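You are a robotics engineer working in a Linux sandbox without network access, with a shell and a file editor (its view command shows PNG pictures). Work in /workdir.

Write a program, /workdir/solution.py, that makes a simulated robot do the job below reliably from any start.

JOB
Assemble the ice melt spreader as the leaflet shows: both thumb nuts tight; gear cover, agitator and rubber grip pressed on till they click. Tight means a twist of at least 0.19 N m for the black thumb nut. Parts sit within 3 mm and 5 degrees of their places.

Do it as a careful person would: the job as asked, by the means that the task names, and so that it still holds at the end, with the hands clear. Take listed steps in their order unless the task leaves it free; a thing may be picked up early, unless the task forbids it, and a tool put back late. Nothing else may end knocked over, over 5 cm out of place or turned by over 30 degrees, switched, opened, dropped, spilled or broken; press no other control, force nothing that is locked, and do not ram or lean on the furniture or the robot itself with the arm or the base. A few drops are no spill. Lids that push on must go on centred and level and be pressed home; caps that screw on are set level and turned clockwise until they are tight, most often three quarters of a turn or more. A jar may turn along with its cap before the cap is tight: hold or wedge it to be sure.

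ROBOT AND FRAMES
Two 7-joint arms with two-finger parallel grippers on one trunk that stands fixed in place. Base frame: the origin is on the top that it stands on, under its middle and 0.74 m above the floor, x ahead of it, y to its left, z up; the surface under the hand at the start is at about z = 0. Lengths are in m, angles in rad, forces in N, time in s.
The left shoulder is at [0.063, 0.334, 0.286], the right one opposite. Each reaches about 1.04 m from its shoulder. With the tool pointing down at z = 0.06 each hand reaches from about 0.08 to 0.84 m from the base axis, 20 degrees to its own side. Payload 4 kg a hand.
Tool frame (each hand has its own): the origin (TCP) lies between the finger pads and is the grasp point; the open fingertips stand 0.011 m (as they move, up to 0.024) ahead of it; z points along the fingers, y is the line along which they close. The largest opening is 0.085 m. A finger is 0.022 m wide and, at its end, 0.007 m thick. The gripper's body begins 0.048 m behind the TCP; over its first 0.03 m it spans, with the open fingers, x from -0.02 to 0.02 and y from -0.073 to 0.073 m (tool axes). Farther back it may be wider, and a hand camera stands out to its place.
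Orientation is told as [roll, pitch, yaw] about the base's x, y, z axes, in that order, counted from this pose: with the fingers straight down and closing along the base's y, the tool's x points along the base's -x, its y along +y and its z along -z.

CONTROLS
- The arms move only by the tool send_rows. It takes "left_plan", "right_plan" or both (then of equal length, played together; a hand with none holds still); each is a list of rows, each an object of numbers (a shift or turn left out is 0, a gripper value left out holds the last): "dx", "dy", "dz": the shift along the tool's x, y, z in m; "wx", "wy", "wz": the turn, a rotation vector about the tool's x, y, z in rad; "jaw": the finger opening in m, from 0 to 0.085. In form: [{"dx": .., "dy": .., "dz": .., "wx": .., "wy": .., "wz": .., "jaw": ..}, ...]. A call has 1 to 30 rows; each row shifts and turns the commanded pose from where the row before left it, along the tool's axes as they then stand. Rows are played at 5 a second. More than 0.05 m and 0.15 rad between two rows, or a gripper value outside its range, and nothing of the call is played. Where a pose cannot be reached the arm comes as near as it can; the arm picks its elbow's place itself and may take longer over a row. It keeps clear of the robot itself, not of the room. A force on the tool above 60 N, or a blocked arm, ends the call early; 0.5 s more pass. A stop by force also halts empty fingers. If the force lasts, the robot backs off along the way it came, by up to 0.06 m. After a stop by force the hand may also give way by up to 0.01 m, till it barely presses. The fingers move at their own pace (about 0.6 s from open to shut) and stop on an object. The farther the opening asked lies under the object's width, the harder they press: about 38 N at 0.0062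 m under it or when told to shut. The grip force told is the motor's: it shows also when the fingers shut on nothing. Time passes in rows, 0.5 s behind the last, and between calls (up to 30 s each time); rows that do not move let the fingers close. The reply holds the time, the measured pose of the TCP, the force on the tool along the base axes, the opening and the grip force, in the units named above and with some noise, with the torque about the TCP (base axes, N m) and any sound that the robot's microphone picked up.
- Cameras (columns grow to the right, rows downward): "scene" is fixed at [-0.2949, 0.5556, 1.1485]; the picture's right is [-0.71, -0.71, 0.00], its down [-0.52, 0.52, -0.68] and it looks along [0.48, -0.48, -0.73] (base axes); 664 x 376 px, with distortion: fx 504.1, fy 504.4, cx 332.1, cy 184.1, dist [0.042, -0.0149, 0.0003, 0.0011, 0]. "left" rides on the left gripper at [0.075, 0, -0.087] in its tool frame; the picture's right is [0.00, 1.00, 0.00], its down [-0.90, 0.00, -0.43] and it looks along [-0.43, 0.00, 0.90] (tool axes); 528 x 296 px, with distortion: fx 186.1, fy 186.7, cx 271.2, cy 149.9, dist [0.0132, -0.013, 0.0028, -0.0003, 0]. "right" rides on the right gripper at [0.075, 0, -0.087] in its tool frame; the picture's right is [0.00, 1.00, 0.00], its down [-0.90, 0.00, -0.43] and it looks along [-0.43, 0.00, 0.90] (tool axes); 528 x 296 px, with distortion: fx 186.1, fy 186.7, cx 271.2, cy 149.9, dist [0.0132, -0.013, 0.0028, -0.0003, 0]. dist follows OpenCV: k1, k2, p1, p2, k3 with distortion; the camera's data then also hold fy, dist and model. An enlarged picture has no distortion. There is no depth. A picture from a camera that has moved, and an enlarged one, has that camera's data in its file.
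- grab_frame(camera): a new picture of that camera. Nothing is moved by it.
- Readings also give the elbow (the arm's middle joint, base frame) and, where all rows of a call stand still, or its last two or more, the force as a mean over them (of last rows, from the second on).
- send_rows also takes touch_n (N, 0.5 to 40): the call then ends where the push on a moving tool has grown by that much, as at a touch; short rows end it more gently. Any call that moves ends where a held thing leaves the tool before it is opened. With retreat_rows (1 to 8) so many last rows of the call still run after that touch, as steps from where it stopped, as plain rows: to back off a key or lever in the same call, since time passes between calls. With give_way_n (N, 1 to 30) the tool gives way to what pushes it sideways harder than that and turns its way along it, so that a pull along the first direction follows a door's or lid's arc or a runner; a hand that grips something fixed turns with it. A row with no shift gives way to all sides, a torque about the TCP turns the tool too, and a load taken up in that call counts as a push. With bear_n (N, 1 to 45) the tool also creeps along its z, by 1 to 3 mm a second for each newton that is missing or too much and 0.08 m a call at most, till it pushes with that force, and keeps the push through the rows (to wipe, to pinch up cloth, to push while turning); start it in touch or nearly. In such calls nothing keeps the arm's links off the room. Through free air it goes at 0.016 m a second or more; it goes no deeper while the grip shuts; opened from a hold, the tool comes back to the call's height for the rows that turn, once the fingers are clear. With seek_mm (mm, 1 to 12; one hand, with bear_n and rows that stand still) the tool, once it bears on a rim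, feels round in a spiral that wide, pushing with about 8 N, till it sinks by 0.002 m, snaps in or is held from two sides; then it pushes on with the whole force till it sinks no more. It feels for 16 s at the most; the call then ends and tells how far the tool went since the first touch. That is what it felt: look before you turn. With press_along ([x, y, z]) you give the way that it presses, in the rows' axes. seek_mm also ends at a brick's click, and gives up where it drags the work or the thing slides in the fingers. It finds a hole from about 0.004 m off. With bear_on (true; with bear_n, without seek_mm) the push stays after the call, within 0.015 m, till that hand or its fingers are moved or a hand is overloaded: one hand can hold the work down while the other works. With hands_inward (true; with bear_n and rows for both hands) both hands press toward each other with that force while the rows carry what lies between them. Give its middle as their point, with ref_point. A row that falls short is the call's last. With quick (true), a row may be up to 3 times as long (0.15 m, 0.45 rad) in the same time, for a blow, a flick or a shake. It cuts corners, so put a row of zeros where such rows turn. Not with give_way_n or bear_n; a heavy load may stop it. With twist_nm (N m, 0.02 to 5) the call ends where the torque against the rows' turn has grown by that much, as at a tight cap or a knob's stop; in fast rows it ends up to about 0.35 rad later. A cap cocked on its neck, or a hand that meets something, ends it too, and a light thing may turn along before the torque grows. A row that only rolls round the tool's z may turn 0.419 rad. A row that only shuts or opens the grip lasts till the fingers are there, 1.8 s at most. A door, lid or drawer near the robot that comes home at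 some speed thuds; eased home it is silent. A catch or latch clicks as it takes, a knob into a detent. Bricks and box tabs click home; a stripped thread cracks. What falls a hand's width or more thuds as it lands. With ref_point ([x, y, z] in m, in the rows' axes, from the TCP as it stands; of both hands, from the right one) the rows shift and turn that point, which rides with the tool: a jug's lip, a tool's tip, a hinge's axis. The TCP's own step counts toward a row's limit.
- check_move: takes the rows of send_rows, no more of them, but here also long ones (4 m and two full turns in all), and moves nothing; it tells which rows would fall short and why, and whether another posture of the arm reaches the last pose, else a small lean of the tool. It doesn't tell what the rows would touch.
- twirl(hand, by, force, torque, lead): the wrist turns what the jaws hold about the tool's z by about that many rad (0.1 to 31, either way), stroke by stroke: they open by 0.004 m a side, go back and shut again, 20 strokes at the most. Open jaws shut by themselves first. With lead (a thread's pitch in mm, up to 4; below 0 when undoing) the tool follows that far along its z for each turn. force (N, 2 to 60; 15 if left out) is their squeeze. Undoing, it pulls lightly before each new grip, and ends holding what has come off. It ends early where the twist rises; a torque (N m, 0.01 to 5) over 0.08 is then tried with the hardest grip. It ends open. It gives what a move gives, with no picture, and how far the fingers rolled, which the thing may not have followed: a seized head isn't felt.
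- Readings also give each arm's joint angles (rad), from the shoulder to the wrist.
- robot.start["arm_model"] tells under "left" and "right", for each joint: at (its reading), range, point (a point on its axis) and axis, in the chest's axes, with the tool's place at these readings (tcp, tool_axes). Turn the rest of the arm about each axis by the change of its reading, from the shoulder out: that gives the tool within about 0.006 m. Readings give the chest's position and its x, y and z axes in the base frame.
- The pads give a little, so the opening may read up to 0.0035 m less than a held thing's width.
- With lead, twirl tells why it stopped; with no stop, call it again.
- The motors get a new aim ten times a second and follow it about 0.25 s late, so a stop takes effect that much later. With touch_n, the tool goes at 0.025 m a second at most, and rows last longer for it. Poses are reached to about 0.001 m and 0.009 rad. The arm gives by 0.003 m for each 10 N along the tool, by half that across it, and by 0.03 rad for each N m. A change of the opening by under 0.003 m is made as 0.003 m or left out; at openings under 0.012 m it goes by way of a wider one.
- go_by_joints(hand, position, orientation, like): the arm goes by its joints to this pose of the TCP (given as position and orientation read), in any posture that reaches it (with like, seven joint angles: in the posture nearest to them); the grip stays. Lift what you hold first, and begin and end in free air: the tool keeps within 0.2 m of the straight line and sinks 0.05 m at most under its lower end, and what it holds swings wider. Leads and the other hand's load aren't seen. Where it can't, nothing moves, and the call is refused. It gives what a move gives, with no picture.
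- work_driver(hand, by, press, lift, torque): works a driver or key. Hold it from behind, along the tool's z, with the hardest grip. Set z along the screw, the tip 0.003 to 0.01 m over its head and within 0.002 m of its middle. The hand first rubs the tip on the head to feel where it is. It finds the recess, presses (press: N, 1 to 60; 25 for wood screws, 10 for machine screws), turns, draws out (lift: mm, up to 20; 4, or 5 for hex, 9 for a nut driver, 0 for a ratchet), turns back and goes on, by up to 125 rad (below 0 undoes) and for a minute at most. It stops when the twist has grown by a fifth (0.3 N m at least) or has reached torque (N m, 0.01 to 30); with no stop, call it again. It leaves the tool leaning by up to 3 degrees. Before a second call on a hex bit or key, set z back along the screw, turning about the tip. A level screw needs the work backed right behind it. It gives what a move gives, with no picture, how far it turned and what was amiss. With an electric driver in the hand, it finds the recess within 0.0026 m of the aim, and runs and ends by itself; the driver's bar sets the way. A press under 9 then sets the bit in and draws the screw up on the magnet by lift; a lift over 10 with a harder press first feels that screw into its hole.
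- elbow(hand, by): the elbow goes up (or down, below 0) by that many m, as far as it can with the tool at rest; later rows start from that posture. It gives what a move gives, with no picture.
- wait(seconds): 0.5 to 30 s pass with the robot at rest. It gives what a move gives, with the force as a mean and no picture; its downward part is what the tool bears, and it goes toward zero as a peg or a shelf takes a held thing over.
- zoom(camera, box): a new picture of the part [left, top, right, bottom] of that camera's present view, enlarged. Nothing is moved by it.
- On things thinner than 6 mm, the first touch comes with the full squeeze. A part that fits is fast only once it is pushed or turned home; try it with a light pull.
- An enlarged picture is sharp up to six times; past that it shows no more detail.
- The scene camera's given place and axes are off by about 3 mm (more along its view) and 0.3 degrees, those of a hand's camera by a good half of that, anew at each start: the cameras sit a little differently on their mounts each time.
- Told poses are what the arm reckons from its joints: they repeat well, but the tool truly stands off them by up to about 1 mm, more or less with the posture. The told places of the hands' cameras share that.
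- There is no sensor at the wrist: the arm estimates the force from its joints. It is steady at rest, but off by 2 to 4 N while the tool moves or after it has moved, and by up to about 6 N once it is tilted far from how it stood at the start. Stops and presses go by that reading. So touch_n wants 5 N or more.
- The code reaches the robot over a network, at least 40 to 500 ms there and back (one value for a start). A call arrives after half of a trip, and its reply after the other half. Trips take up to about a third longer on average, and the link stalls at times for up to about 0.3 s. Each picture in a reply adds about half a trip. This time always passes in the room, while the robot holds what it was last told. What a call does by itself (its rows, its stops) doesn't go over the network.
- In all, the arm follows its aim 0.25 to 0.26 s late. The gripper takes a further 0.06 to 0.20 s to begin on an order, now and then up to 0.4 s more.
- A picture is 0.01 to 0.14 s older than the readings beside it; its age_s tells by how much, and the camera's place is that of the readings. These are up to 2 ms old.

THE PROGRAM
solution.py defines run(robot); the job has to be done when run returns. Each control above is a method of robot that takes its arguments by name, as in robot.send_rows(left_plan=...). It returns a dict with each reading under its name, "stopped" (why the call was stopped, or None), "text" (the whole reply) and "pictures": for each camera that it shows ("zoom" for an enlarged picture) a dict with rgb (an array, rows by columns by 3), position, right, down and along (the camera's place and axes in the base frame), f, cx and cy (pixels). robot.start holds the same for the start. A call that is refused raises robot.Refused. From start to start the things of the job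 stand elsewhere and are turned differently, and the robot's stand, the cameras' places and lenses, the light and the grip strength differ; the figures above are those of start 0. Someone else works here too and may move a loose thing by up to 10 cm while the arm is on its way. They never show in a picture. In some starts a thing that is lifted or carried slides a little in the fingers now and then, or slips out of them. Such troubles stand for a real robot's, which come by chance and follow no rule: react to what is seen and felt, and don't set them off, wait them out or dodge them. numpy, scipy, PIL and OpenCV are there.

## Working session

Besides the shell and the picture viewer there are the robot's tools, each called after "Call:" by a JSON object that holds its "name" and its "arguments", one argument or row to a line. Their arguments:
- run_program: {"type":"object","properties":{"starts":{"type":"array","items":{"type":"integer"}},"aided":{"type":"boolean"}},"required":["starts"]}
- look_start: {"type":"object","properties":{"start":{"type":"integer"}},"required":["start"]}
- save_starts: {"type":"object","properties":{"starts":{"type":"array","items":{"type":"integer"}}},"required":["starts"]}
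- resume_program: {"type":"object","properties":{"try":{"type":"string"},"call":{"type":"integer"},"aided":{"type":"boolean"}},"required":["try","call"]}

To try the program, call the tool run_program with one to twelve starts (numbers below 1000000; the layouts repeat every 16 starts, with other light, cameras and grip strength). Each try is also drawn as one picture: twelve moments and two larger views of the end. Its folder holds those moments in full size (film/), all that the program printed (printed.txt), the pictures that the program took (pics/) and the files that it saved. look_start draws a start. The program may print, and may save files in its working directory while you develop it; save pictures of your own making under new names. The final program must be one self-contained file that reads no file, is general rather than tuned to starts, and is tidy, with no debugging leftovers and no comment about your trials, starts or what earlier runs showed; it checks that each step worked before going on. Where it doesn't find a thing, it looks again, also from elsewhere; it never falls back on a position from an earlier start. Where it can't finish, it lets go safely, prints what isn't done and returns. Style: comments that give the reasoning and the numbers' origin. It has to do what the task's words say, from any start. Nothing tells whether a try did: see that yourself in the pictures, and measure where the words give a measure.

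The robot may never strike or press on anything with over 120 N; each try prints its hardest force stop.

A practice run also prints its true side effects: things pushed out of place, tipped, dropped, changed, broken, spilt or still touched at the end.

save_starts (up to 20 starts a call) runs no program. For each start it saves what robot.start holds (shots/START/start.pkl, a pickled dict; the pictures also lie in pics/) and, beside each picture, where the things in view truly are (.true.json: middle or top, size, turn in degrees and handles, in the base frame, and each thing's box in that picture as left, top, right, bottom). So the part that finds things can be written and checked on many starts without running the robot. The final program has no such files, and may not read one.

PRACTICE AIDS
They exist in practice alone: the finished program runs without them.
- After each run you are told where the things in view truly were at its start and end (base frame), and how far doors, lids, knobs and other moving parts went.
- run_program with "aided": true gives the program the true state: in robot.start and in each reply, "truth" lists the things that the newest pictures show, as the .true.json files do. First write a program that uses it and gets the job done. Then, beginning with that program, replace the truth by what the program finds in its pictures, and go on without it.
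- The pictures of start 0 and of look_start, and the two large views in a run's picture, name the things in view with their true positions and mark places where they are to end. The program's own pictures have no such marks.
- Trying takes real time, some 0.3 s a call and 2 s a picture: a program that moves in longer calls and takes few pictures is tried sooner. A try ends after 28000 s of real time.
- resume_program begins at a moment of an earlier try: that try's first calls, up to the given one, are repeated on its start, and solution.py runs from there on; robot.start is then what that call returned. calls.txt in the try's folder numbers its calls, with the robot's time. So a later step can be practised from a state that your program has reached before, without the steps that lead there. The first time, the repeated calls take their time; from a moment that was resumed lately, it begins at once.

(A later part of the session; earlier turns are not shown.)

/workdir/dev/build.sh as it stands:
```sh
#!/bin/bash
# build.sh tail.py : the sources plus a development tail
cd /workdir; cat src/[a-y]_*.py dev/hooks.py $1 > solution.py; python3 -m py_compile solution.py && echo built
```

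Call:
{"name": "resume_program", "arguments": {
  "try": "088_start381",
  "call": 614
}}

```text
start 381: the program ran to its end; ended at 1364 s after 17 calls; force stops 0; side effects: none; picture: runs/097_start381/film.png
truly, at the start (base frame, m): spreader body middle [0.265, -0.3, 0.061], turned 3.0 degrees; gear spindle middle [0.543, -0.023, 0.064], turned -121.0 degrees; gear crank middle [0.189, -0.394, 0.025], turned 179.0 degrees; spinner disc middle [0.254, 0.085, 0.011], turned 139.0 degrees; hopper deck middle [0.409, 0.108, 0.009], turned 175.0 degrees; flow disc middle [0.371, -0.019, 0.01], turned -125.0 degrees; hopper middle [0.576, -0.663, 0.04], turned -145.0 degrees; lump sieve middle [0.28, -0.572, 0.012], turned -119.0 degrees; gear cover middle [0.35, -0.119, 0.018], turned 40.0 degrees; black thumb nut middle [0.21, -0.035, 0.008], turned -33.0 degrees; black thumb nut middle [0.444, -0.147, 0.008], turned 119.0 degrees; agitator middle [0.492, -0.208, 0.009], turned 102.0 degrees; rubber grip middle [0.423, -0.482, 0.015], turned -84.0 degrees; crank rest middle [0.51, -0.447, 0.027], turned -90.0 degrees; spindle holder middle [0.543, -0.023, 0.008], turned -121.0 degrees; spreader leaflet middle [0.671, -0.313, 0.133], turned -86.0 degrees
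truly, at the end (base frame, m): spreader body middle [0.267, -0.298, 0.061], turned 1.0 degrees; gear crank middle [0.353, -0.297, 0.038], turned 1.0 degrees; spinner disc middle [0.293, -0.298, 0.097], turned 11.0 degrees; hopper deck middle [0.293, -0.298, 0.118], turned 0.0 degrees; flow disc middle [0.293, -0.298, 0.123], turned -180.0 degrees; hopper middle [0.576, -0.663, 0.04], turned -145.0 degrees; lump sieve middle [0.28, -0.572, 0.012], turned -119.0 degrees; gear cover middle [0.3, -0.298, 0.068], turned 1.0 degrees; black thumb nut middle [0.241, -0.338, 0.121], turned -143.0 degrees; black thumb nut middle [0.344, -0.257, 0.121], turned 55.0 degrees; agitator middle [0.293, -0.297, 0.142], turned 180.0 degrees; rubber grip middle [0.189, -0.299, 0.073], turned 106.0 degrees; crank rest middle [0.51, -0.447, 0.027], turned -90.0 degrees
  83 touch h 81.5 off 0.3 -1.4 rot -0.2 -0.0 -0.1
  83 firm h 70.0 off -0.5 -0.2 rot -0.3 0.0 -0.1
seat h 61.6 off -0.6 0.5 rot -0.3 0.3 -0.1
pressed 20 False h 54.0 off -0.3 0.8 rot -0.3 0.1 -0.2
pressed 33 True h -0.9 off 0.1 0.6 rot -0.1 0.6 0.1
n1 body s0.79 d -0.9 1.5 0.3 r -0.0 0.0 -0.4
n2 check s0.91 d -0.3 0.5 0.4 r 1.4 0.4 0.0
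```

Call:
{"name": "resume_program", "arguments": {
  "try": "084_start364",
  "call": 681
}}

```text
start 364: the program ran to its end; ended at 1540 s after 26 calls; force stops 0; side effects: none; picture: runs/098_start364/film.png
truly, at the start (base frame, m): spreader body middle [0.262, -0.124, 0.061], turned 66.0 degrees; gear spindle middle [0.166, 0.037, 0.064], turned -53.0 degrees; gear crank middle [0.296, -0.457, 0.025], turned -139.0 degrees; spinner disc middle [0.061, 0.172, 0.011], turned 125.0 degrees; hopper deck middle [0.237, 0.298, 0.009], turned -156.0 degrees; flow disc middle [0.407, -0.193, 0.01], turned -153.0 degrees; hopper middle [0.695, -0.384, 0.04], turned -156.0 degrees; lump sieve middle [0.525, -0.469, 0.012], turned -64.0 degrees; gear cover middle [0.098, -0.09, 0.018], turned 134.0 degrees; black thumb nut middle [0.171, -0.347, 0.008], turned -178.0 degrees; black thumb nut middle [0.404, -0.039, 0.008], turned 116.0 degrees; agitator middle [0.283, -0.282, 0.009], turned -91.0 degrees; rubber grip middle [0.461, -0.349, 0.015], turned -118.0 degrees; spreader leaflet middle [0.523, 0.06, 0.133], turned -44.0 degrees; crank rest middle [0.535, -0.168, 0.027], turned -45.0 degrees
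truly, at the end (base frame, m): spreader body middle [0.261, -0.125, 0.061], turned 65.0 degrees; gear crank middle [0.298, -0.048, 0.038], turned 65.0 degrees; spinner disc middle [0.272, -0.102, 0.097], turned -25.0 degrees; hopper deck middle [0.273, -0.102, 0.118], turned -115.0 degrees; flow disc middle [0.273, -0.102, 0.123], turned -114.0 degrees; hopper middle [0.695, -0.384, 0.04], turned -156.0 degrees; lump sieve middle [0.525, -0.469, 0.012], turned -64.0 degrees; gear cover middle [0.275, -0.095, 0.068], turned 65.0 degrees; black thumb nut middle [0.258, -0.038, 0.121], turned 161.0 degrees; black thumb nut middle [0.287, -0.166, 0.121], turned 28.0 degrees; agitator middle [0.272, -0.101, 0.142], turned -115.0 degrees; rubber grip middle [0.228, -0.196, 0.073], turned -56.0 degrees; spindle holder middle [0.165, 0.037, 0.008], turned -53.0 degrees; crank rest middle [0.535, -0.168, 0.027], turned -45.0 degrees; spreader leaflet middle [0.523, 0.06, 0.133], turned -44.0 degrees
  83 touch h 83.6 off 0.1 0.0 rot -0.0 -0.1 0.2
n1 body s0.75 d -0.3 0.4 0.0 r -0.2 -0.1 -0.4
n2 hold s0.90 d -0.7 0.1 1.7 r 0.9 -2.0 0.3
  seen h 83.4 off -0.4 -0.8 rot 0.5 -0.2 -0.0
  83 touch h 81.1 off 0.8 1.2 rot 0.3 0.0 -0.0
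  83 firm h 69.2 off 0.7 0.5 rot 0.5 0.0 -0.0
seat h 63.0 off 0.4 -0.5 rot 0.5 -0.1 -0.2
pressed 20 False h 59.2 off -0.1 -0.4 rot 0.3 0.0 -0.0
pressed 33 True h -0.8 off -1.5 -0.8 rot 0.3 -0.1 -0.2
n3 body s0.80 d -0.8 -1.9 0.2 r -0.0 -0.1 1.0
n4 check s0.93 d 0.2 -0.8 0.5 r -1.2 0.5 0.0
```

Call:
{"name": "resume_program", "arguments": {
  "try": "084_start360",
  "call": 606
}}

```text
start 360: the program ran to its end; ended at 1351 s after 18 calls; force stops 0; side effects: none; picture: runs/099_start360/film.png
truly, at the start (base frame, m): spreader body middle [0.4, -0.126, 0.061], turned 60.0 degrees; gear spindle middle [0.259, 0.079, 0.064], turned -11.0 degrees; gear crank middle [0.652, -0.151, 0.038], turned -42.0 degrees; spinner disc middle [0.214, -0.038, 0.011], turned 120.0 degrees; hopper deck middle [0.228, 0.262, 0.009], turned -122.0 degrees; flow disc middle [0.189, -0.16, 0.01], turned -36.0 degrees; hopper middle [0.53, -0.308, 0.04], turned 169.0 degrees; lump sieve middle [0.237, -0.413, 0.012], turned 33.0 degrees; gear cover middle [0.211, -0.259, 0.018], turned -144.0 degrees; black thumb nut middle [0.169, 0.046, 0.008], turned 26.0 degrees; black thumb nut middle [0.347, 0.039, 0.008], turned -102.0 degrees; agitator middle [0.477, -0.429, 0.009], turned -39.0 degrees; rubber grip middle [0.793, -0.18, 0.015], turned -105.0 degrees; spreader leaflet middle [0.53, 0.138, 0.133], turned -45.0 degrees; spindle holder middle [0.259, 0.079, 0.008], turned -11.0 degrees; crank rest middle [0.642, -0.142, 0.027], turned -42.0 degrees
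truly, at the end (base frame, m): spreader body middle [0.4, -0.125, 0.061], turned 61.0 degrees; gear crank middle [0.442, -0.049, 0.038], turned 61.0 degrees; spinner disc middle [0.413, -0.102, 0.097], turned -29.0 degrees; hopper deck middle [0.413, -0.102, 0.118], turned 61.0 degrees; flow disc middle [0.413, -0.102, 0.123], turned 61.0 degrees; hopper middle [0.53, -0.308, 0.04], turned 169.0 degrees; lump sieve middle [0.237, -0.413, 0.012], turned 33.0 degrees; gear cover middle [0.416, -0.096, 0.068], turned 61.0 degrees; black thumb nut middle [0.403, -0.037, 0.121], turned 94.0 degrees; black thumb nut middle [0.423, -0.167, 0.121], turned -92.0 degrees; agitator middle [0.413, -0.102, 0.142], turned 61.0 degrees; rubber grip middle [0.363, -0.193, 0.073], turned -59.0 degrees; crank rest middle [0.642, -0.142, 0.027], turned -42.0 degrees; spindle holder middle [0.259, 0.079, 0.008], turned -11.0 degrees; spreader leaflet middle [0.53, 0.138, 0.133], turned -45.0 degrees
  83 touch h 81.2 off -0.2 0.3 rot -0.4 -0.0 0.3
  83 firm h 70.0 off -0.3 0.5 rot -0.1 -0.1 0.4
seat h 40.8 off 0.6 0.9 rot -0.0 -0.1 -0.1
pressed 20 True h 0.8 off 0.1 0.9 rot 0.2 -0.2 0.1
n1 body s0.78 d -0.4 -0.4 -0.1 r -0.2 0.0 0.9
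n2 check s0.99 d 0.5 0.7 -0.8 r -1.2 0.3 0.0
```

```bash
cd /workdir && cp -r src bak/src_v4 && dev/build.sh dev/tail0.py && cat dev/sum.sh
```

```text
built
#!/bin/bash
# sum.sh NNN : mishaps and warnings of a batch
for d in /workdir/runs/$1_start*; do echo "$(basename $d): leant $(grep -c leant $d/log.txt) refused $(grep -c REFUSED $d/log.txt) $(tr '\n' ' ' < $d/printed.txt | sed 's/Mishap: the //g; s/black thumb //g' | cut -c1-400)"; done
```

Call:
{"name": "run_program", "arguments": {
  "starts": [384,385,386,387,388,389,390,391,392,393,394,395]
}}

```text
start 384: the program ran to its end; ended at 1523 s after 727 calls; force stops 0; side effects: none; picture: runs/100_start384/film.png
truly, at the start (base frame, m): spreader body middle [0.309, -0.196, 0.061], turned -92.0 degrees; gear spindle middle [0.467, -0.07, 0.064], turned -58.0 degrees; gear crank middle [0.263, -0.377, 0.025], turned 137.0 degrees; spinner disc middle [0.167, 0.142, 0.011], turned 95.0 degrees; hopper deck middle [0.501, 0.118, 0.009], turned 27.0 degrees; flow disc middle [0.347, -0.012, 0.01], turned 160.0 degrees; hopper middle [0.523, -0.592, 0.04], turned 112.0 degrees; lump sieve middle [0.305, -0.511, 0.012], turned -122.0 degrees; gear cover middle [0.242, 0.029, 0.018], turned 12.0 degrees; black thumb nut middle [0.502, -0.167, 0.008], turned 109.0 degrees; black thumb nut middle [0.139, -0.34, 0.008], turned -110.0 degrees; agitator middle [0.432, -0.142, 0.009], turned -160.0 degrees; rubber grip middle [0.216, -0.149, 0.015], turned -89.0 degrees; spindle holder middle [0.467, -0.07, 0.008], turned -58.0 degrees; spreader leaflet middle [0.633, -0.212, 0.133], turned -90.0 degrees; crank rest middle [0.46, -0.397, 0.027], turned -90.0 degrees
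truly, at the end (base frame, m): spreader body middle [0.311, -0.196, 0.061], turned -96.0 degrees; gear spindle middle [0.308, -0.222, 0.084], turned -97.0 degrees; gear crank middle [0.301, -0.281, 0.038], turned -96.0 degrees; spinner disc middle [0.309, -0.222, 0.097], turned 83.0 degrees; hopper deck middle [0.308, -0.221, 0.118], turned -96.0 degrees; flow disc middle [0.309, -0.222, 0.123], turned 83.0 degrees; hopper middle [0.309, -0.222, 0.154], turned -44.0 degrees; lump sieve middle [0.309, -0.222, 0.184], turned -66.0 degrees; gear cover middle [0.308, -0.229, 0.068], turned -96.0 degrees; black thumb nut middle [0.274, -0.166, 0.121], turned -158.0 degrees; black thumb nut middle [0.342, -0.278, 0.121], turned 148.0 degrees; agitator middle [0.308, -0.222, 0.142], turned 82.0 degrees; rubber grip middle [0.32, -0.119, 0.073], turned 39.0 degrees; spindle holder middle [0.467, -0.07, 0.008], turned -58.0 degrees; crank rest middle [0.46, -0.397, 0.027], turned -90.0 degrees; spreader leaflet middle [0.633, -0.212, 0.133], turned -90.0 degrees
The spreader is assembled.

start 385: the program ran to its end; ended at 1420 s after 671 calls; force stops 0; side effects: none; picture: runs/100_start385/film.png
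truly, at the start (base frame, m): spreader body middle [0.43, -0.114, 0.061], turned 8.0 degrees; gear spindle middle [0.377, 0.18, 0.064], turned -91.0 degrees; gear crank middle [0.511, -0.264, 0.038], turned -86.0 degrees; spinner disc middle [0.336, 0.417, 0.011], turned -147.0 degrees; hopper deck middle [0.522, 0.261, 0.009], turned -8.0 degrees; flow disc middle [0.397, 0.038, 0.01], turned -37.0 degrees; hopper middle [0.571, -0.444, 0.04], turned -81.0 degrees; lump sieve middle [0.304, -0.509, 0.012], turned -154.0 degrees; gear cover middle [0.163, -0.013, 0.018], turned -54.0 degrees; black thumb nut middle [0.306, -0.009, 0.008], turned -158.0 degrees; agitator middle [0.222, -0.186, 0.009], turned 98.0 degrees; rubber grip middle [0.383, -0.334, 0.015], turned 41.0 degrees; spindle holder middle [0.377, 0.18, 0.008], turned -91.0 degrees; crank rest middle [0.51, -0.251, 0.027], turned -86.0 degrees; spreader leaflet middle [0.666, -0.036, 0.133], turned -91.0 degrees
truly, at the end (base frame, m): spreader body middle [0.43, -0.114, 0.061], turned 6.0 degrees; gear crank middle [0.515, -0.105, 0.038], turned 6.0 degrees; spinner disc middle [0.456, -0.111, 0.097], turned 6.0 degrees; hopper deck middle [0.456, -0.111, 0.118], turned 6.0 degrees; flow disc middle [0.456, -0.111, 0.123], turned -174.0 degrees; hopper middle [0.456, -0.111, 0.154], turned -150.0 degrees; lump sieve middle [0.456, -0.11, 0.184], turned 6.0 degrees; gear cover middle [0.463, -0.11, 0.068], turned 6.0 degrees; black thumb nut middle [0.408, -0.156, 0.121], turned 106.0 degrees; black thumb nut middle [0.503, -0.065, 0.121], turned 175.0 degrees; agitator middle [0.456, -0.111, 0.142], turned 6.0 degrees; rubber grip middle [0.352, -0.122, 0.073], turned -174.0 degrees; spreader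 leaflet middle [0.666, -0.036, 0.133], turned -91.0 degrees; crank rest middle [0.51, -0.251, 0.027], turned -86.0 degrees; spindle holder middle [0.377, 0.18, 0.008], turned -91.0 degrees
The spreader is assembled.

start 386: the program ran to its end; ended at 1428 s after 673 calls; force stops 0; side effects: none; picture: runs/100_start386/film.png
truly, at the start (base frame, m): spreader body middle [0.373, -0.178, 0.061], turned 136.0 degrees; gear spindle middle [0.338, 0.029, 0.064], turned -47.0 degrees; gear crank middle [0.445, -0.347, 0.025], turned 31.0 degrees; spinner disc middle [0.071, 0.172, 0.011], turned -86.0 degrees; hopper deck middle [0.218, 0.238, 0.009], turned 158.0 degrees; flow disc middle [0.075, -0.097, 0.01], turned -39.0 degrees; hopper middle [0.688, -0.429, 0.04], turned 83.0 degrees; lump sieve middle [0.49, -0.629, 0.012], turned 161.0 degrees; gear cover middle [0.217, -0.021, 0.018], turned 88.0 degrees; black thumb nut middle [0.099, -0.189, 0.008], turned 57.0 degrees; black thumb nut middle [0.142, -0.063, 0.008], turned 25.0 degrees; agitator middle [0.369, -0.409, 0.009], turned -137.0 degrees; rubber grip middle [0.219, -0.361, 0.015], turned 9.0 degrees; spreader leaflet middle [0.526, 0.064, 0.133], turned -47.0 degrees; spindle holder middle [0.338, 0.029, 0.008], turned -47.0 degrees; crank rest middle [0.606, -0.238, 0.027], turned -45.0 degrees
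truly, at the end (base frame, m): spreader body middle [0.372, -0.174, 0.061], turned 129.0 degrees; gear crank middle [0.318, -0.108, 0.038], turned 129.0 degrees; spinner disc middle [0.356, -0.154, 0.097], turned 39.0 degrees; hopper deck middle [0.356, -0.154, 0.118], turned 129.0 degrees; flow disc middle [0.357, -0.154, 0.123], turned -50.0 degrees; hopper middle [0.356, -0.154, 0.154], turned -59.0 degrees; lump sieve middle [0.356, -0.154, 0.184], turned 9.0 degrees; gear cover middle [0.351, -0.148, 0.068], turned 129.0 degrees; black thumb nut middle [0.419, -0.169, 0.121], turned 157.0 degrees; black thumb nut middle [0.292, -0.138, 0.121], turned -127.0 degrees; agitator middle [0.356, -0.154, 0.142], turned -50.0 degrees; rubber grip middle [0.421, -0.235, 0.073], turned -69.0 degrees; spindle holder middle [0.337, 0.029, 0.008], turned -47.0 degrees; spreader leaflet middle [0.526, 0.064, 0.133], turned -47.0 degrees; crank rest middle [0.606, -0.238, 0.027], turned -45.0 degrees
Mishap: the black thumb nut is not where it was.
The spreader is assembled.

start 387: the program ran to its end; ended at 1473 s after 707 calls; force stops 0; side effects: none; picture: runs/100_start387/film.png
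truly, at the start (base frame, m): spreader body middle [0.379, 0.228, 0.061], turned 114.0 degrees; gear spindle middle [0.451, 0.389, 0.064], turned -85.0 degrees; gear crank middle [0.385, -0.115, 0.025], turned 107.0 degrees; spinner disc middle [0.228, 0.533, 0.011], turned 73.0 degrees; hopper deck middle [0.403, 0.622, 0.009], turned 61.0 degrees; flow disc middle [0.299, 0.38, 0.01], turned -178.0 degrees; hopper middle [0.623, -0.199, 0.04], turned -109.0 degrees; lump sieve middle [0.221, -0.289, 0.012], turned -26.0 degrees; gear cover middle [0.149, 0.178, 0.018], turned 155.0 degrees; black thumb nut middle [0.152, -0.002, 0.008], turned 133.0 degrees; black thumb nut middle [0.211, 0.319, 0.008], turned 116.0 degrees; agitator middle [0.519, 0.053, 0.009], turned 11.0 degrees; rubber grip middle [0.481, -0.264, 0.015], turned -5.0 degrees; spindle holder middle [0.451, 0.389, 0.008], turned -85.0 degrees; crank rest middle [0.51, -0.047, 0.027], turned -90.0 degrees; spreader leaflet middle [0.671, 0.138, 0.133], turned -90.0 degrees
truly, at the end (base frame, m): spreader body middle [0.381, 0.227, 0.061], turned 90.0 degrees; spinner disc middle [0.381, 0.252, 0.097], turned -3.0 degrees; hopper deck middle [0.381, 0.252, 0.118], turned 90.0 degrees; flow disc middle [0.381, 0.252, 0.123], turned 90.0 degrees; hopper middle [0.38, 0.252, 0.154], turned -62.0 degrees; lump sieve middle [0.38, 0.252, 0.184], turned -120.0 degrees; gear cover middle [0.381, 0.26, 0.068], turned 90.0 degrees; black thumb nut middle [0.341, 0.305, 0.121], turned 168.0 degrees; black thumb nut middle [0.421, 0.201, 0.121], turned 178.0 degrees; agitator middle [0.381, 0.252, 0.142], turned 90.0 degrees; rubber grip middle [0.381, 0.149, 0.073], turned -59.0 degrees; spreader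 leaflet middle [0.671, 0.138, 0.133], turned -90.0 degrees; crank rest middle [0.51, -0.047, 0.027], turned -90.0 degrees
The spreader is assembled.

start 388: the program ran to its end; ended at 1986 s after 916 calls; force stops 0; side effects: none; picture: runs/100_start388/film.png
truly, at the start (base frame, m): spreader body middle [0.238, -0.208, 0.061], turned -72.0 degrees; gear spindle middle [0.33, -0.027, 0.064], turned -62.0 degrees; gear crank middle [0.302, -0.45, 0.025], turned -95.0 degrees; spinner disc middle [0.184, 0.219, 0.011], turned -11.0 degrees; hopper deck middle [0.561, 0.274, 0.009], turned 30.0 degrees; flow disc middle [0.428, -0.103, 0.01], turned 106.0 degrees; hopper middle [0.551, -0.564, 0.04], turned -131.0 degrees; lump sieve middle [0.073, -0.501, 0.012], turned -97.0 degrees; gear cover middle [0.16, 0.045, 0.018], turned 141.0 degrees; black thumb nut middle [0.287, 0.097, 0.008], turned 122.0 degrees; black thumb nut middle [0.196, -0.06, 0.008], turned -76.0 degrees; rubber grip middle [0.179, -0.372, 0.015], turned -7.0 degrees; spindle holder middle [0.33, -0.027, 0.008], turned -62.0 degrees; spreader leaflet middle [0.618, -0.143, 0.133], turned -86.0 degrees; crank rest middle [0.46, -0.297, 0.027], turned -90.0 degrees
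truly, at the end (base frame, m): spreader body middle [0.241, -0.208, 0.061], turned -75.0 degrees; gear spindle middle [0.248, -0.233, 0.084], turned 46.0 degrees; spinner disc middle [0.248, -0.233, 0.097], turned 16.0 degrees; hopper deck middle [0.248, -0.233, 0.118], turned -75.0 degrees; flow disc middle [0.248, -0.234, 0.123], turned 105.0 degrees; hopper middle [0.248, -0.233, 0.154], turned 110.0 degrees; lump sieve middle [0.248, -0.233, 0.184], turned 15.0 degrees; gear cover middle [0.25, -0.24, 0.068], turned -75.0 degrees; black thumb nut middle [0.196, -0.194, 0.121], turned 70.0 degrees; black thumb nut middle [0.301, -0.273, 0.121], turned 134.0 degrees; agitator middle [0.248, -0.233, 0.142], turned 105.0 degrees; rubber grip middle [0.221, -0.133, 0.073], turned 30.0 degrees; crank rest middle [0.46, -0.297, 0.027], turned -90.0 degrees; spindle holder middle [0.33, -0.027, 0.008], turned -62.0 degrees; spreader leaflet middle [0.618, -0.143, 0.133], turned -86.0 degrees
Mishap: the gear crank has slipped out.
Mishap: the gear cover has slipped out.
Mishap: the gear cover is not where it was.
Mishap: the spinner disc is turned.
Mishap: the flow disc is turned.
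The spreader is assembled.

start 389: the program ran to its end; ended at 1445 s after 675 calls; force stops 0; side effects: none; picture: runs/100_start389/film.png
truly, at the start (base frame, m): spreader body middle [0.435, -0.201, 0.061], turned -7.0 degrees; gear spindle middle [0.418, -0.022, 0.064], turned -97.0 degrees; gear crank middle [0.28, -0.361, 0.025], turned 149.0 degrees; spinner disc middle [0.144, 0.155, 0.011], turned 155.0 degrees; hopper deck middle [0.544, 0.219, 0.009], turned 157.0 degrees; flow disc middle [0.531, 0.076, 0.01], turned -96.0 degrees; hopper middle [0.532, -0.491, 0.04], turned -143.0 degrees; lump sieve middle [0.22, -0.561, 0.012], turned 21.0 degrees; gear cover middle [0.228, -0.222, 0.018], turned -151.0 degrees; black thumb nut middle [0.306, -0.067, 0.008], turned 127.0 degrees; black thumb nut middle [0.384, -0.354, 0.008], turned -28.0 degrees; agitator middle [0.399, -0.522, 0.009], turned -8.0 degrees; rubber grip middle [0.133, -0.103, 0.015], turned 7.0 degrees; spindle holder middle [0.418, -0.022, 0.008], turned -97.0 degrees; crank rest middle [0.51, -0.347, 0.027], turned -90.0 degrees; spreader leaflet middle [0.682, -0.164, 0.133], turned -90.0 degrees
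truly, at the end (base frame, m): spreader body middle [0.433, -0.202, 0.061], turned -33.0 degrees; gear spindle middle [0.454, -0.216, 0.084], turned 27.0 degrees; gear crank middle [0.504, -0.249, 0.038], turned -33.0 degrees; spinner disc middle [0.454, -0.216, 0.097], turned 147.0 degrees; hopper deck middle [0.454, -0.217, 0.118], turned 147.0 degrees; flow disc middle [0.454, -0.216, 0.123], turned -33.0 degrees; hopper middle [0.454, -0.216, 0.154], turned -146.0 degrees; lump sieve middle [0.454, -0.216, 0.184], turned 27.0 degrees; gear cover middle [0.46, -0.22, 0.068], turned -33.0 degrees; black thumb nut middle [0.52, -0.211, 0.121], turned 37.0 degrees; black thumb nut middle [0.389, -0.222, 0.121], turned -68.0 degrees; agitator middle [0.454, -0.216, 0.142], turned -33.0 degrees; rubber grip middle [0.367, -0.16, 0.073], turned 177.0 degrees; crank rest middle [0.51, -0.347, 0.027], turned -90.0 degrees; spreader leaflet middle [0.682, -0.164, 0.133], turned -90.0 degrees; spindle holder middle [0.418, -0.022, 0.008], turned -97.0 degrees
The spreader is assembled.

start 390: the program ran to its end; ended at 734 s after 374 calls; force stops 0; side effects: none; picture: runs/100_start390/film.png
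truly, at the start (base frame, m): spreader body middle [0.341, 0.303, 0.061], turned -4.0 degrees; gear spindle middle [0.477, 0.43, 0.064], turned -100.0 degrees; gear crank middle [0.593, -0.037, 0.025], turned 82.0 degrees; spinner disc middle [0.301, 0.458, 0.011], turned 40.0 degrees; hopper deck middle [0.479, 0.574, 0.009], turned -114.0 degrees; flow disc middle [0.178, 0.39, 0.01], turned -130.0 degrees; hopper middle [0.559, -0.173, 0.04], turned -86.0 degrees; lump sieve middle [0.145, 0.028, 0.012], turned 26.0 degrees; gear cover middle [0.131, 0.547, 0.018], turned -100.0 degrees; black thumb nut middle [0.354, 0.102, 0.008], turned -63.0 degrees; black thumb nut middle [0.439, 0.16, 0.008], turned -57.0 degrees; agitator middle [0.283, 0.164, 0.009], turned 55.0 degrees; rubber grip middle [0.41, -0.008, 0.015], turned 111.0 degrees; spindle holder middle [0.477, 0.43, 0.008], turned -100.0 degrees; spreader leaflet middle [0.661, 0.266, 0.133], turned -88.0 degrees; crank rest middle [0.51, 0.053, 0.027], turned -90.0 degrees
truly, at the end (base frame, m): spreader body middle [0.341, 0.303, 0.061], turned -4.0 degrees; gear spindle middle [0.368, 0.301, 0.084], turned -124.0 degrees; gear crank middle [0.28, -0.08, 0.025], turned -124.0 degrees; spinner disc middle [0.301, 0.458, 0.011], turned 40.0 degrees; hopper deck middle [0.479, 0.574, 0.009], turned -114.0 degrees; flow disc middle [0.178, 0.39, 0.01], turned -130.0 degrees; hopper middle [0.559, -0.173, 0.04], turned -86.0 degrees; lump sieve middle [0.145, 0.028, 0.012], turned 26.0 degrees; gear cover middle [0.131, 0.547, 0.018], turned -100.0 degrees; black thumb nut middle [0.354, 0.102, 0.008], turned -63.0 degrees; black thumb nut middle [0.439, 0.16, 0.008], turned -57.0 degrees; agitator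 middle [0.283, 0.164, 0.009], turned 55.0 degrees; rubber grip middle [0.41, -0.008, 0.015], turned 111.0 degrees; crank rest middle [0.51, 0.053, 0.027], turned -90.0 degrees
on the tool changed by as much as was asked; the commanded pose now lies on the row's line, as far along as the tool got.
Mishap: the right hand met something: stopped in row 12 (right hand): the force on the tool changed by as much as was asked; the commanded pose now lies on the row's line, as far along as the tool got.
Mishap: the right hand met something: stopped in row 11 (right hand): the force on the tool changed by as much as was asked; the commanded pose now lies on the row's line, as far along as the tool got.
Mishap: the right hand met something: stopped in row 11 (right hand): the force on the tool changed by as much as was asked; the commanded pose now lies on the row's line, as far along as the tool got.
Mishap: the right hand met something: stopped in row 12 (right hand): the force on the tool changed by as much as was asked; the commanded pose now lies on the row's line, as far along as the tool got.
Mishap: the right hand met something: stopped in row 12 (right hand): the force on the tool changed by as much as was asked; the commanded pose now lies on the row's line, as far along as the tool got.
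Mishap: the right hand met something: stopped in row 12 (right hand): the force on the tool changed by as much as was asked; the commanded pose now lies on the row's line, as far along as the tool got.
Mishap: the right hand met something: stopped in row 12 (right hand): the force on the tool changed by as much as was asked; the commanded pose now lies on the row's line, as far along as the tool got.
Mishap: the right hand met something: stopped in row 12 (right hand): the force on the tool changed by as much as was asked; the commanded pose now lies on the row's line, as far along as the tool got.
Mishap: the right hand met something: stopped in row 11 (right hand): the force on the tool changed by as much as was asked; the commanded pose now lies on the row's line, as far along as the tool got.
Mishap: the right hand met something: stopped in row 12 (right hand): the force on the tool changed by as much as was asked; the commanded pose now lies on the row's line, as far along as the tool got.
Given up, as the right hand met something: stopped in row 12 (right hand): the force on the tool changed by as much as was asked; the commanded pose now lies on the row's line, as far along as the tool got. Not fitted: gear crank, gear cover, spinner disc, hopper deck, black thumb nut, black thumb nut, flow disc, agitator, rubber grip, hopper, lump sieve.

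start 391: the program ran to its end; ended at 1642 s after 708 calls; force stops 0; side effects: none; picture: runs/100_start391/film.png
truly, at the start (base frame, m): spreader body middle [0.368, -0.236, 0.061], turned 46.0 degrees; gear spindle middle [0.31, 0.03, 0.064], turned -46.0 degrees; gear crank middle [0.481, -0.384, 0.025], turned 32.0 degrees; spinner disc middle [0.071, 0.079, 0.011], turned 46.0 degrees; hopper deck middle [0.16, 0.234, 0.009], turned 84.0 degrees; flow disc middle [0.214, 0.003, 0.01], turned -92.0 degrees; hopper middle [0.701, -0.313, 0.04], turned -144.0 degrees; lump sieve middle [0.419, -0.518, 0.012], turned -164.0 degrees; gear cover middle [0.128, -0.053, 0.018], turned 142.0 degrees; black thumb nut middle [0.428, -0.305, 0.008], turned 22.0 degrees; black thumb nut middle [0.167, -0.287, 0.008], turned -32.0 degrees; agitator middle [0.347, -0.056, 0.009], turned 58.0 degrees; rubber grip middle [0.235, -0.207, 0.015], turned 100.0 degrees; spreader leaflet middle [0.507, 0.081, 0.133], turned -50.0 degrees; spindle holder middle [0.31, 0.03, 0.008], turned -46.0 degrees; crank rest middle [0.535, -0.168, 0.027], turned -45.0 degrees
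truly, at the end (base frame, m): spreader body middle [0.367, -0.237, 0.061], turned 45.0 degrees; gear spindle middle [0.385, -0.219, 0.084], turned -77.0 degrees; gear crank middle [0.428, -0.176, 0.038], turned 46.0 degrees; spinner disc middle [0.386, -0.219, 0.097], turned 44.0 degrees; hopper deck middle [0.386, -0.219, 0.118], turned -135.0 degrees; flow disc middle [0.386, -0.219, 0.123], turned -134.0 degrees; hopper middle [0.386, -0.219, 0.154], turned 51.0 degrees; lump sieve middle [0.386, -0.219, 0.184], turned -104.0 degrees; gear cover middle [0.391, -0.214, 0.068], turned 45.0 degrees; black thumb nut middle [0.377, -0.284, 0.121], turned 18.0 degrees; black thumb nut middle [0.394, -0.154, 0.121], turned 164.0 degrees; agitator middle [0.385, -0.219, 0.142], turned -134.0 degrees; rubber grip middle [0.312, -0.292, 0.073], turned -90.0 degrees; crank rest middle [0.535, -0.168, 0.027], turned -45.0 degrees; spreader leaflet middle [0.507, 0.081, 0.133], turned -50.0 degrees; spindle holder middle [0.309, 0.03, 0.008], turned -46.0 degrees
The spreader is assembled.

start 392: the program ran to its end; ended at 1589 s after 703 calls; force stops 0; side effects: none; picture: runs/100_start392/film.png
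truly, at the start (base frame, m): spreader body middle [0.4, -0.126, 0.061], turned 60.0 degrees; gear spindle middle [0.259, 0.079, 0.064], turned -11.0 degrees; gear crank middle [0.652, -0.151, 0.038], turned -42.0 degrees; spinner disc middle [0.214, -0.038, 0.011], turned 120.0 degrees; hopper deck middle [0.228, 0.262, 0.009], turned -122.0 degrees; flow disc middle [0.189, -0.16, 0.01], turned -36.0 degrees; hopper middle [0.53, -0.308, 0.04], turned 169.0 degrees; lump sieve middle [0.237, -0.413, 0.012], turned 33.0 degrees; gear cover middle [0.211, -0.259, 0.018], turned -144.0 degrees; black thumb nut middle [0.169, 0.046, 0.008], turned 26.0 degrees; black thumb nut middle [0.347, 0.039, 0.008], turned -102.0 degrees; agitator middle [0.477, -0.429, 0.009], turned -39.0 degrees; rubber grip middle [0.793, -0.18, 0.015], turned -105.0 degrees; spreader leaflet middle [0.53, 0.138, 0.133], turned -45.0 degrees; crank rest middle [0.642, -0.142, 0.027], turned -42.0 degrees; spindle holder middle [0.259, 0.079, 0.008], turned -11.0 degrees
truly, at the end (base frame, m): spreader body middle [0.398, -0.122, 0.061], turned 58.0 degrees; gear spindle middle [0.412, -0.101, 0.084], turned -62.0 degrees; gear crank middle [0.444, -0.05, 0.038], turned 59.0 degrees; spinner disc middle [0.412, -0.1, 0.097], turned 57.0 degrees; hopper deck middle [0.413, -0.101, 0.118], turned 58.0 degrees; flow disc middle [0.412, -0.1, 0.123], turned 58.0 degrees; hopper middle [0.413, -0.1, 0.154], turned -152.0 degrees; lump sieve middle [0.413, -0.101, 0.184], turned 57.0 degrees; gear cover middle [0.416, -0.094, 0.068], turned 58.0 degrees; black thumb nut middle [0.406, -0.035, 0.121], turned 109.0 degrees; black thumb nut middle [0.418, -0.166, 0.121], turned -101.0 degrees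; agitator middle [0.412, -0.101, 0.142], turned 58.0 degrees; rubber grip middle [0.357, -0.188, 0.073], turned -64.0 degrees; spreader leaflet middle [0.53, 0.138, 0.133], turned -45.0 degrees; crank rest middle [0.642, -0.142, 0.027], turned -41.0 degrees; spindle holder middle [0.259, 0.079, 0.008], turned -11.0 degrees
Mishap: the spinner disc is not where it was.
The spreader is assembled.

start 393: the program ran to its end; ended at 1476 s after 722 calls; force stops 0; side effects: none; picture: runs/100_start393/film.png
truly, at the start (base frame, m): spreader body middle [0.353, -0.068, 0.061], turned 4.0 degrees; gear spindle middle [0.465, 0.05, 0.064], turned -124.0 degrees; gear crank middle [0.324, -0.373, 0.025], turned -153.0 degrees; spinner disc middle [0.235, 0.106, 0.011], turned -106.0 degrees; hopper deck middle [0.535, 0.25, 0.009], turned -144.0 degrees; flow disc middle [0.369, 0.186, 0.01], turned 39.0 degrees; hopper middle [0.542, -0.5, 0.04], turned -125.0 degrees; lump sieve middle [0.192, -0.513, 0.012], turned -13.0 degrees; gear cover middle [0.177, -0.13, 0.018], turned 79.0 degrees; black thumb nut middle [0.527, -0.076, 0.008], turned 162.0 degrees; black thumb nut middle [0.485, -0.17, 0.008], turned 38.0 degrees; agitator middle [0.459, -0.241, 0.009], turned -176.0 degrees; rubber grip middle [0.284, -0.17, 0.015], turned 2.0 degrees; crank rest middle [0.51, -0.297, 0.027], turned -90.0 degrees; spindle holder middle [0.465, 0.05, 0.008], turned -124.0 degrees; spreader leaflet middle [0.674, -0.1, 0.133], turned -90.0 degrees
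truly, at the end (base frame, m): spreader body middle [0.353, -0.066, 0.061], turned 2.0 degrees; gear crank middle [0.439, -0.062, 0.038], turned 3.0 degrees; spinner disc middle [0.38, -0.065, 0.097], turned -86.0 degrees; hopper deck middle [0.38, -0.065, 0.118], turned -178.0 degrees; flow disc middle [0.38, -0.064, 0.123], turned -177.0 degrees; hopper middle [0.379, -0.065, 0.154], turned -123.0 degrees; lump sieve middle [0.38, -0.064, 0.184], turned 3.0 degrees; gear cover middle [0.386, -0.064, 0.068], turned 2.0 degrees; black thumb nut middle [0.429, -0.022, 0.121], turned -147.0 degrees; black thumb nut middle [0.329, -0.107, 0.121], turned -42.0 degrees; agitator middle [0.379, -0.065, 0.142], turned 2.0 degrees; rubber grip middle [0.275, -0.069, 0.073], turned -178.0 degrees; spindle holder middle [0.465, 0.05, 0.008], turned -124.0 degrees; spreader leaflet middle [0.674, -0.1, 0.133], turned -90.0 degrees; crank rest middle [0.51, -0.297, 0.027], turned -90.0 degrees
Mishap: the spreader body is not where it was.
Mishap: the flow disc is turned.
The spreader is assembled.

start 394: the program ran to its end; ended at 1520 s after 740 calls; force stops 0; side effects: none; picture: runs/100_start394/film.png
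truly, at the start (base frame, m): spreader body middle [0.4, -0.168, 0.061], turned -109.0 degrees; gear spindle middle [0.503, 0.039, 0.064], turned -86.0 degrees; gear crank middle [0.199, -0.24, 0.025], turned 175.0 degrees; spinner disc middle [0.221, 0.18, 0.011], turned 71.0 degrees; hopper deck middle [0.406, 0.196, 0.009], turned 63.0 degrees; flow disc middle [0.229, -0.009, 0.01], turned 118.0 degrees; hopper middle [0.634, -0.573, 0.04], turned 59.0 degrees; lump sieve middle [0.36, -0.553, 0.012], turned 31.0 degrees; gear cover middle [0.402, 0.003, 0.018], turned 26.0 degrees; black thumb nut middle [0.374, -0.342, 0.008], turned -139.0 degrees; black thumb nut middle [0.181, -0.164, 0.008], turned 174.0 degrees; agitator middle [0.241, -0.37, 0.009], turned 122.0 degrees; rubber grip middle [0.475, -0.227, 0.015], turned 14.0 degrees; spreader leaflet middle [0.663, -0.104, 0.133], turned -90.0 degrees; spindle holder middle [0.503, 0.039, 0.008], turned -86.0 degrees; crank rest middle [0.51, -0.347, 0.027], turned -90.0 degrees
truly, at the end (base frame, m): spreader body middle [0.399, -0.169, 0.061], turned -113.0 degrees; gear crank middle [0.366, -0.248, 0.038], turned -113.0 degrees; spinner disc middle [0.389, -0.193, 0.097], turned 67.0 degrees; hopper deck middle [0.388, -0.192, 0.118], turned -113.0 degrees; flow disc middle [0.389, -0.193, 0.123], turned 65.0 degrees; hopper middle [0.389, -0.192, 0.154], turned -69.0 degrees; lump sieve middle [0.389, -0.193, 0.184], turned 97.0 degrees; black thumb nut middle [0.372, -0.13, 0.121], turned 22.0 degrees; agitator middle [0.388, -0.193, 0.142], turned 67.0 degrees; rubber grip middle [0.429, -0.097, 0.073], turned 112.0 degrees; crank rest middle [0.51, -0.347, 0.027], turned -90.0 degrees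; spreader leaflet middle [0.663, -0.104, 0.133], turned -90.0 degrees; spindle holder middle [0.503, 0.039, 0.008], turned -86.0 degrees
The spreader is assembled.

start 395: the program ran to its end; ended at 1734 s after 737 calls; force stops 0; side effects: none; picture: runs/100_start395/film.png
truly, at the start (base frame, m): spreader body middle [0.44, 0.129, 0.061], turned 118.0 degrees; gear spindle middle [0.499, 0.389, 0.064], turned -72.0 degrees; gear crank middle [0.458, -0.052, 0.038], turned -69.0 degrees; spinner disc middle [0.206, 0.519, 0.011], turned 6.0 degrees; hopper deck middle [0.575, 0.587, 0.009], turned -111.0 degrees; flow disc middle [0.261, 0.406, 0.01], turned 63.0 degrees; hopper middle [0.461, -0.27, 0.04], turned -90.0 degrees; lump sieve middle [0.24, 0.022, 0.012], turned 89.0 degrees; gear cover middle [0.227, 0.278, 0.018], turned 73.0 degrees; black thumb nut middle [0.307, 0.169, 0.008], turned -27.0 degrees; black thumb nut middle [0.377, -0.017, 0.008], turned 126.0 degrees; agitator middle [0.33, -0.186, 0.009], turned -79.0 degrees; rubber grip middle [0.209, 0.161, 0.015], turned 164.0 degrees; crank rest middle [0.453, -0.04, 0.027], turned -69.0 degrees; spindle holder middle [0.499, 0.389, 0.008], turned -72.0 degrees; spreader leaflet middle [0.667, 0.135, 0.133], turned -89.0 degrees
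truly, at the end (base frame, m): spreader body middle [0.442, 0.129, 0.061], turned 115.0 degrees; gear crank middle [0.405, 0.208, 0.038], turned 116.0 degrees; spinner disc middle [0.431, 0.153, 0.097], turned -64.0 degrees; hopper deck middle [0.43, 0.153, 0.118], turned -65.0 degrees; flow disc middle [0.431, 0.153, 0.123], turned 116.0 degrees; hopper middle [0.43, 0.153, 0.154], turned 130.0 degrees; lump sieve middle [0.43, 0.153, 0.184], turned 112.0 degrees; gear cover middle [0.428, 0.159, 0.068], turned 115.0 degrees; black thumb nut middle [0.489, 0.123, 0.121], turned -56.0 degrees; black thumb nut middle [0.372, 0.183, 0.121], turned 7.0 degrees; agitator middle [0.43, 0.153, 0.142], turned 115.0 degrees; rubber grip middle [0.475, 0.059, 0.073], turned -139.0 degrees; spreader leaflet middle [0.667, 0.135, 0.133], turned -89.0 degrees; crank rest middle [0.453, -0.04, 0.027], turned -70.0 degrees; spindle holder middle [0.499, 0.389, 0.008], turned -72.0 degrees
Mishap: the gear cover is not where it was.
Mishap: the rubber grip has slipped out.
The spreader is assembled.
```

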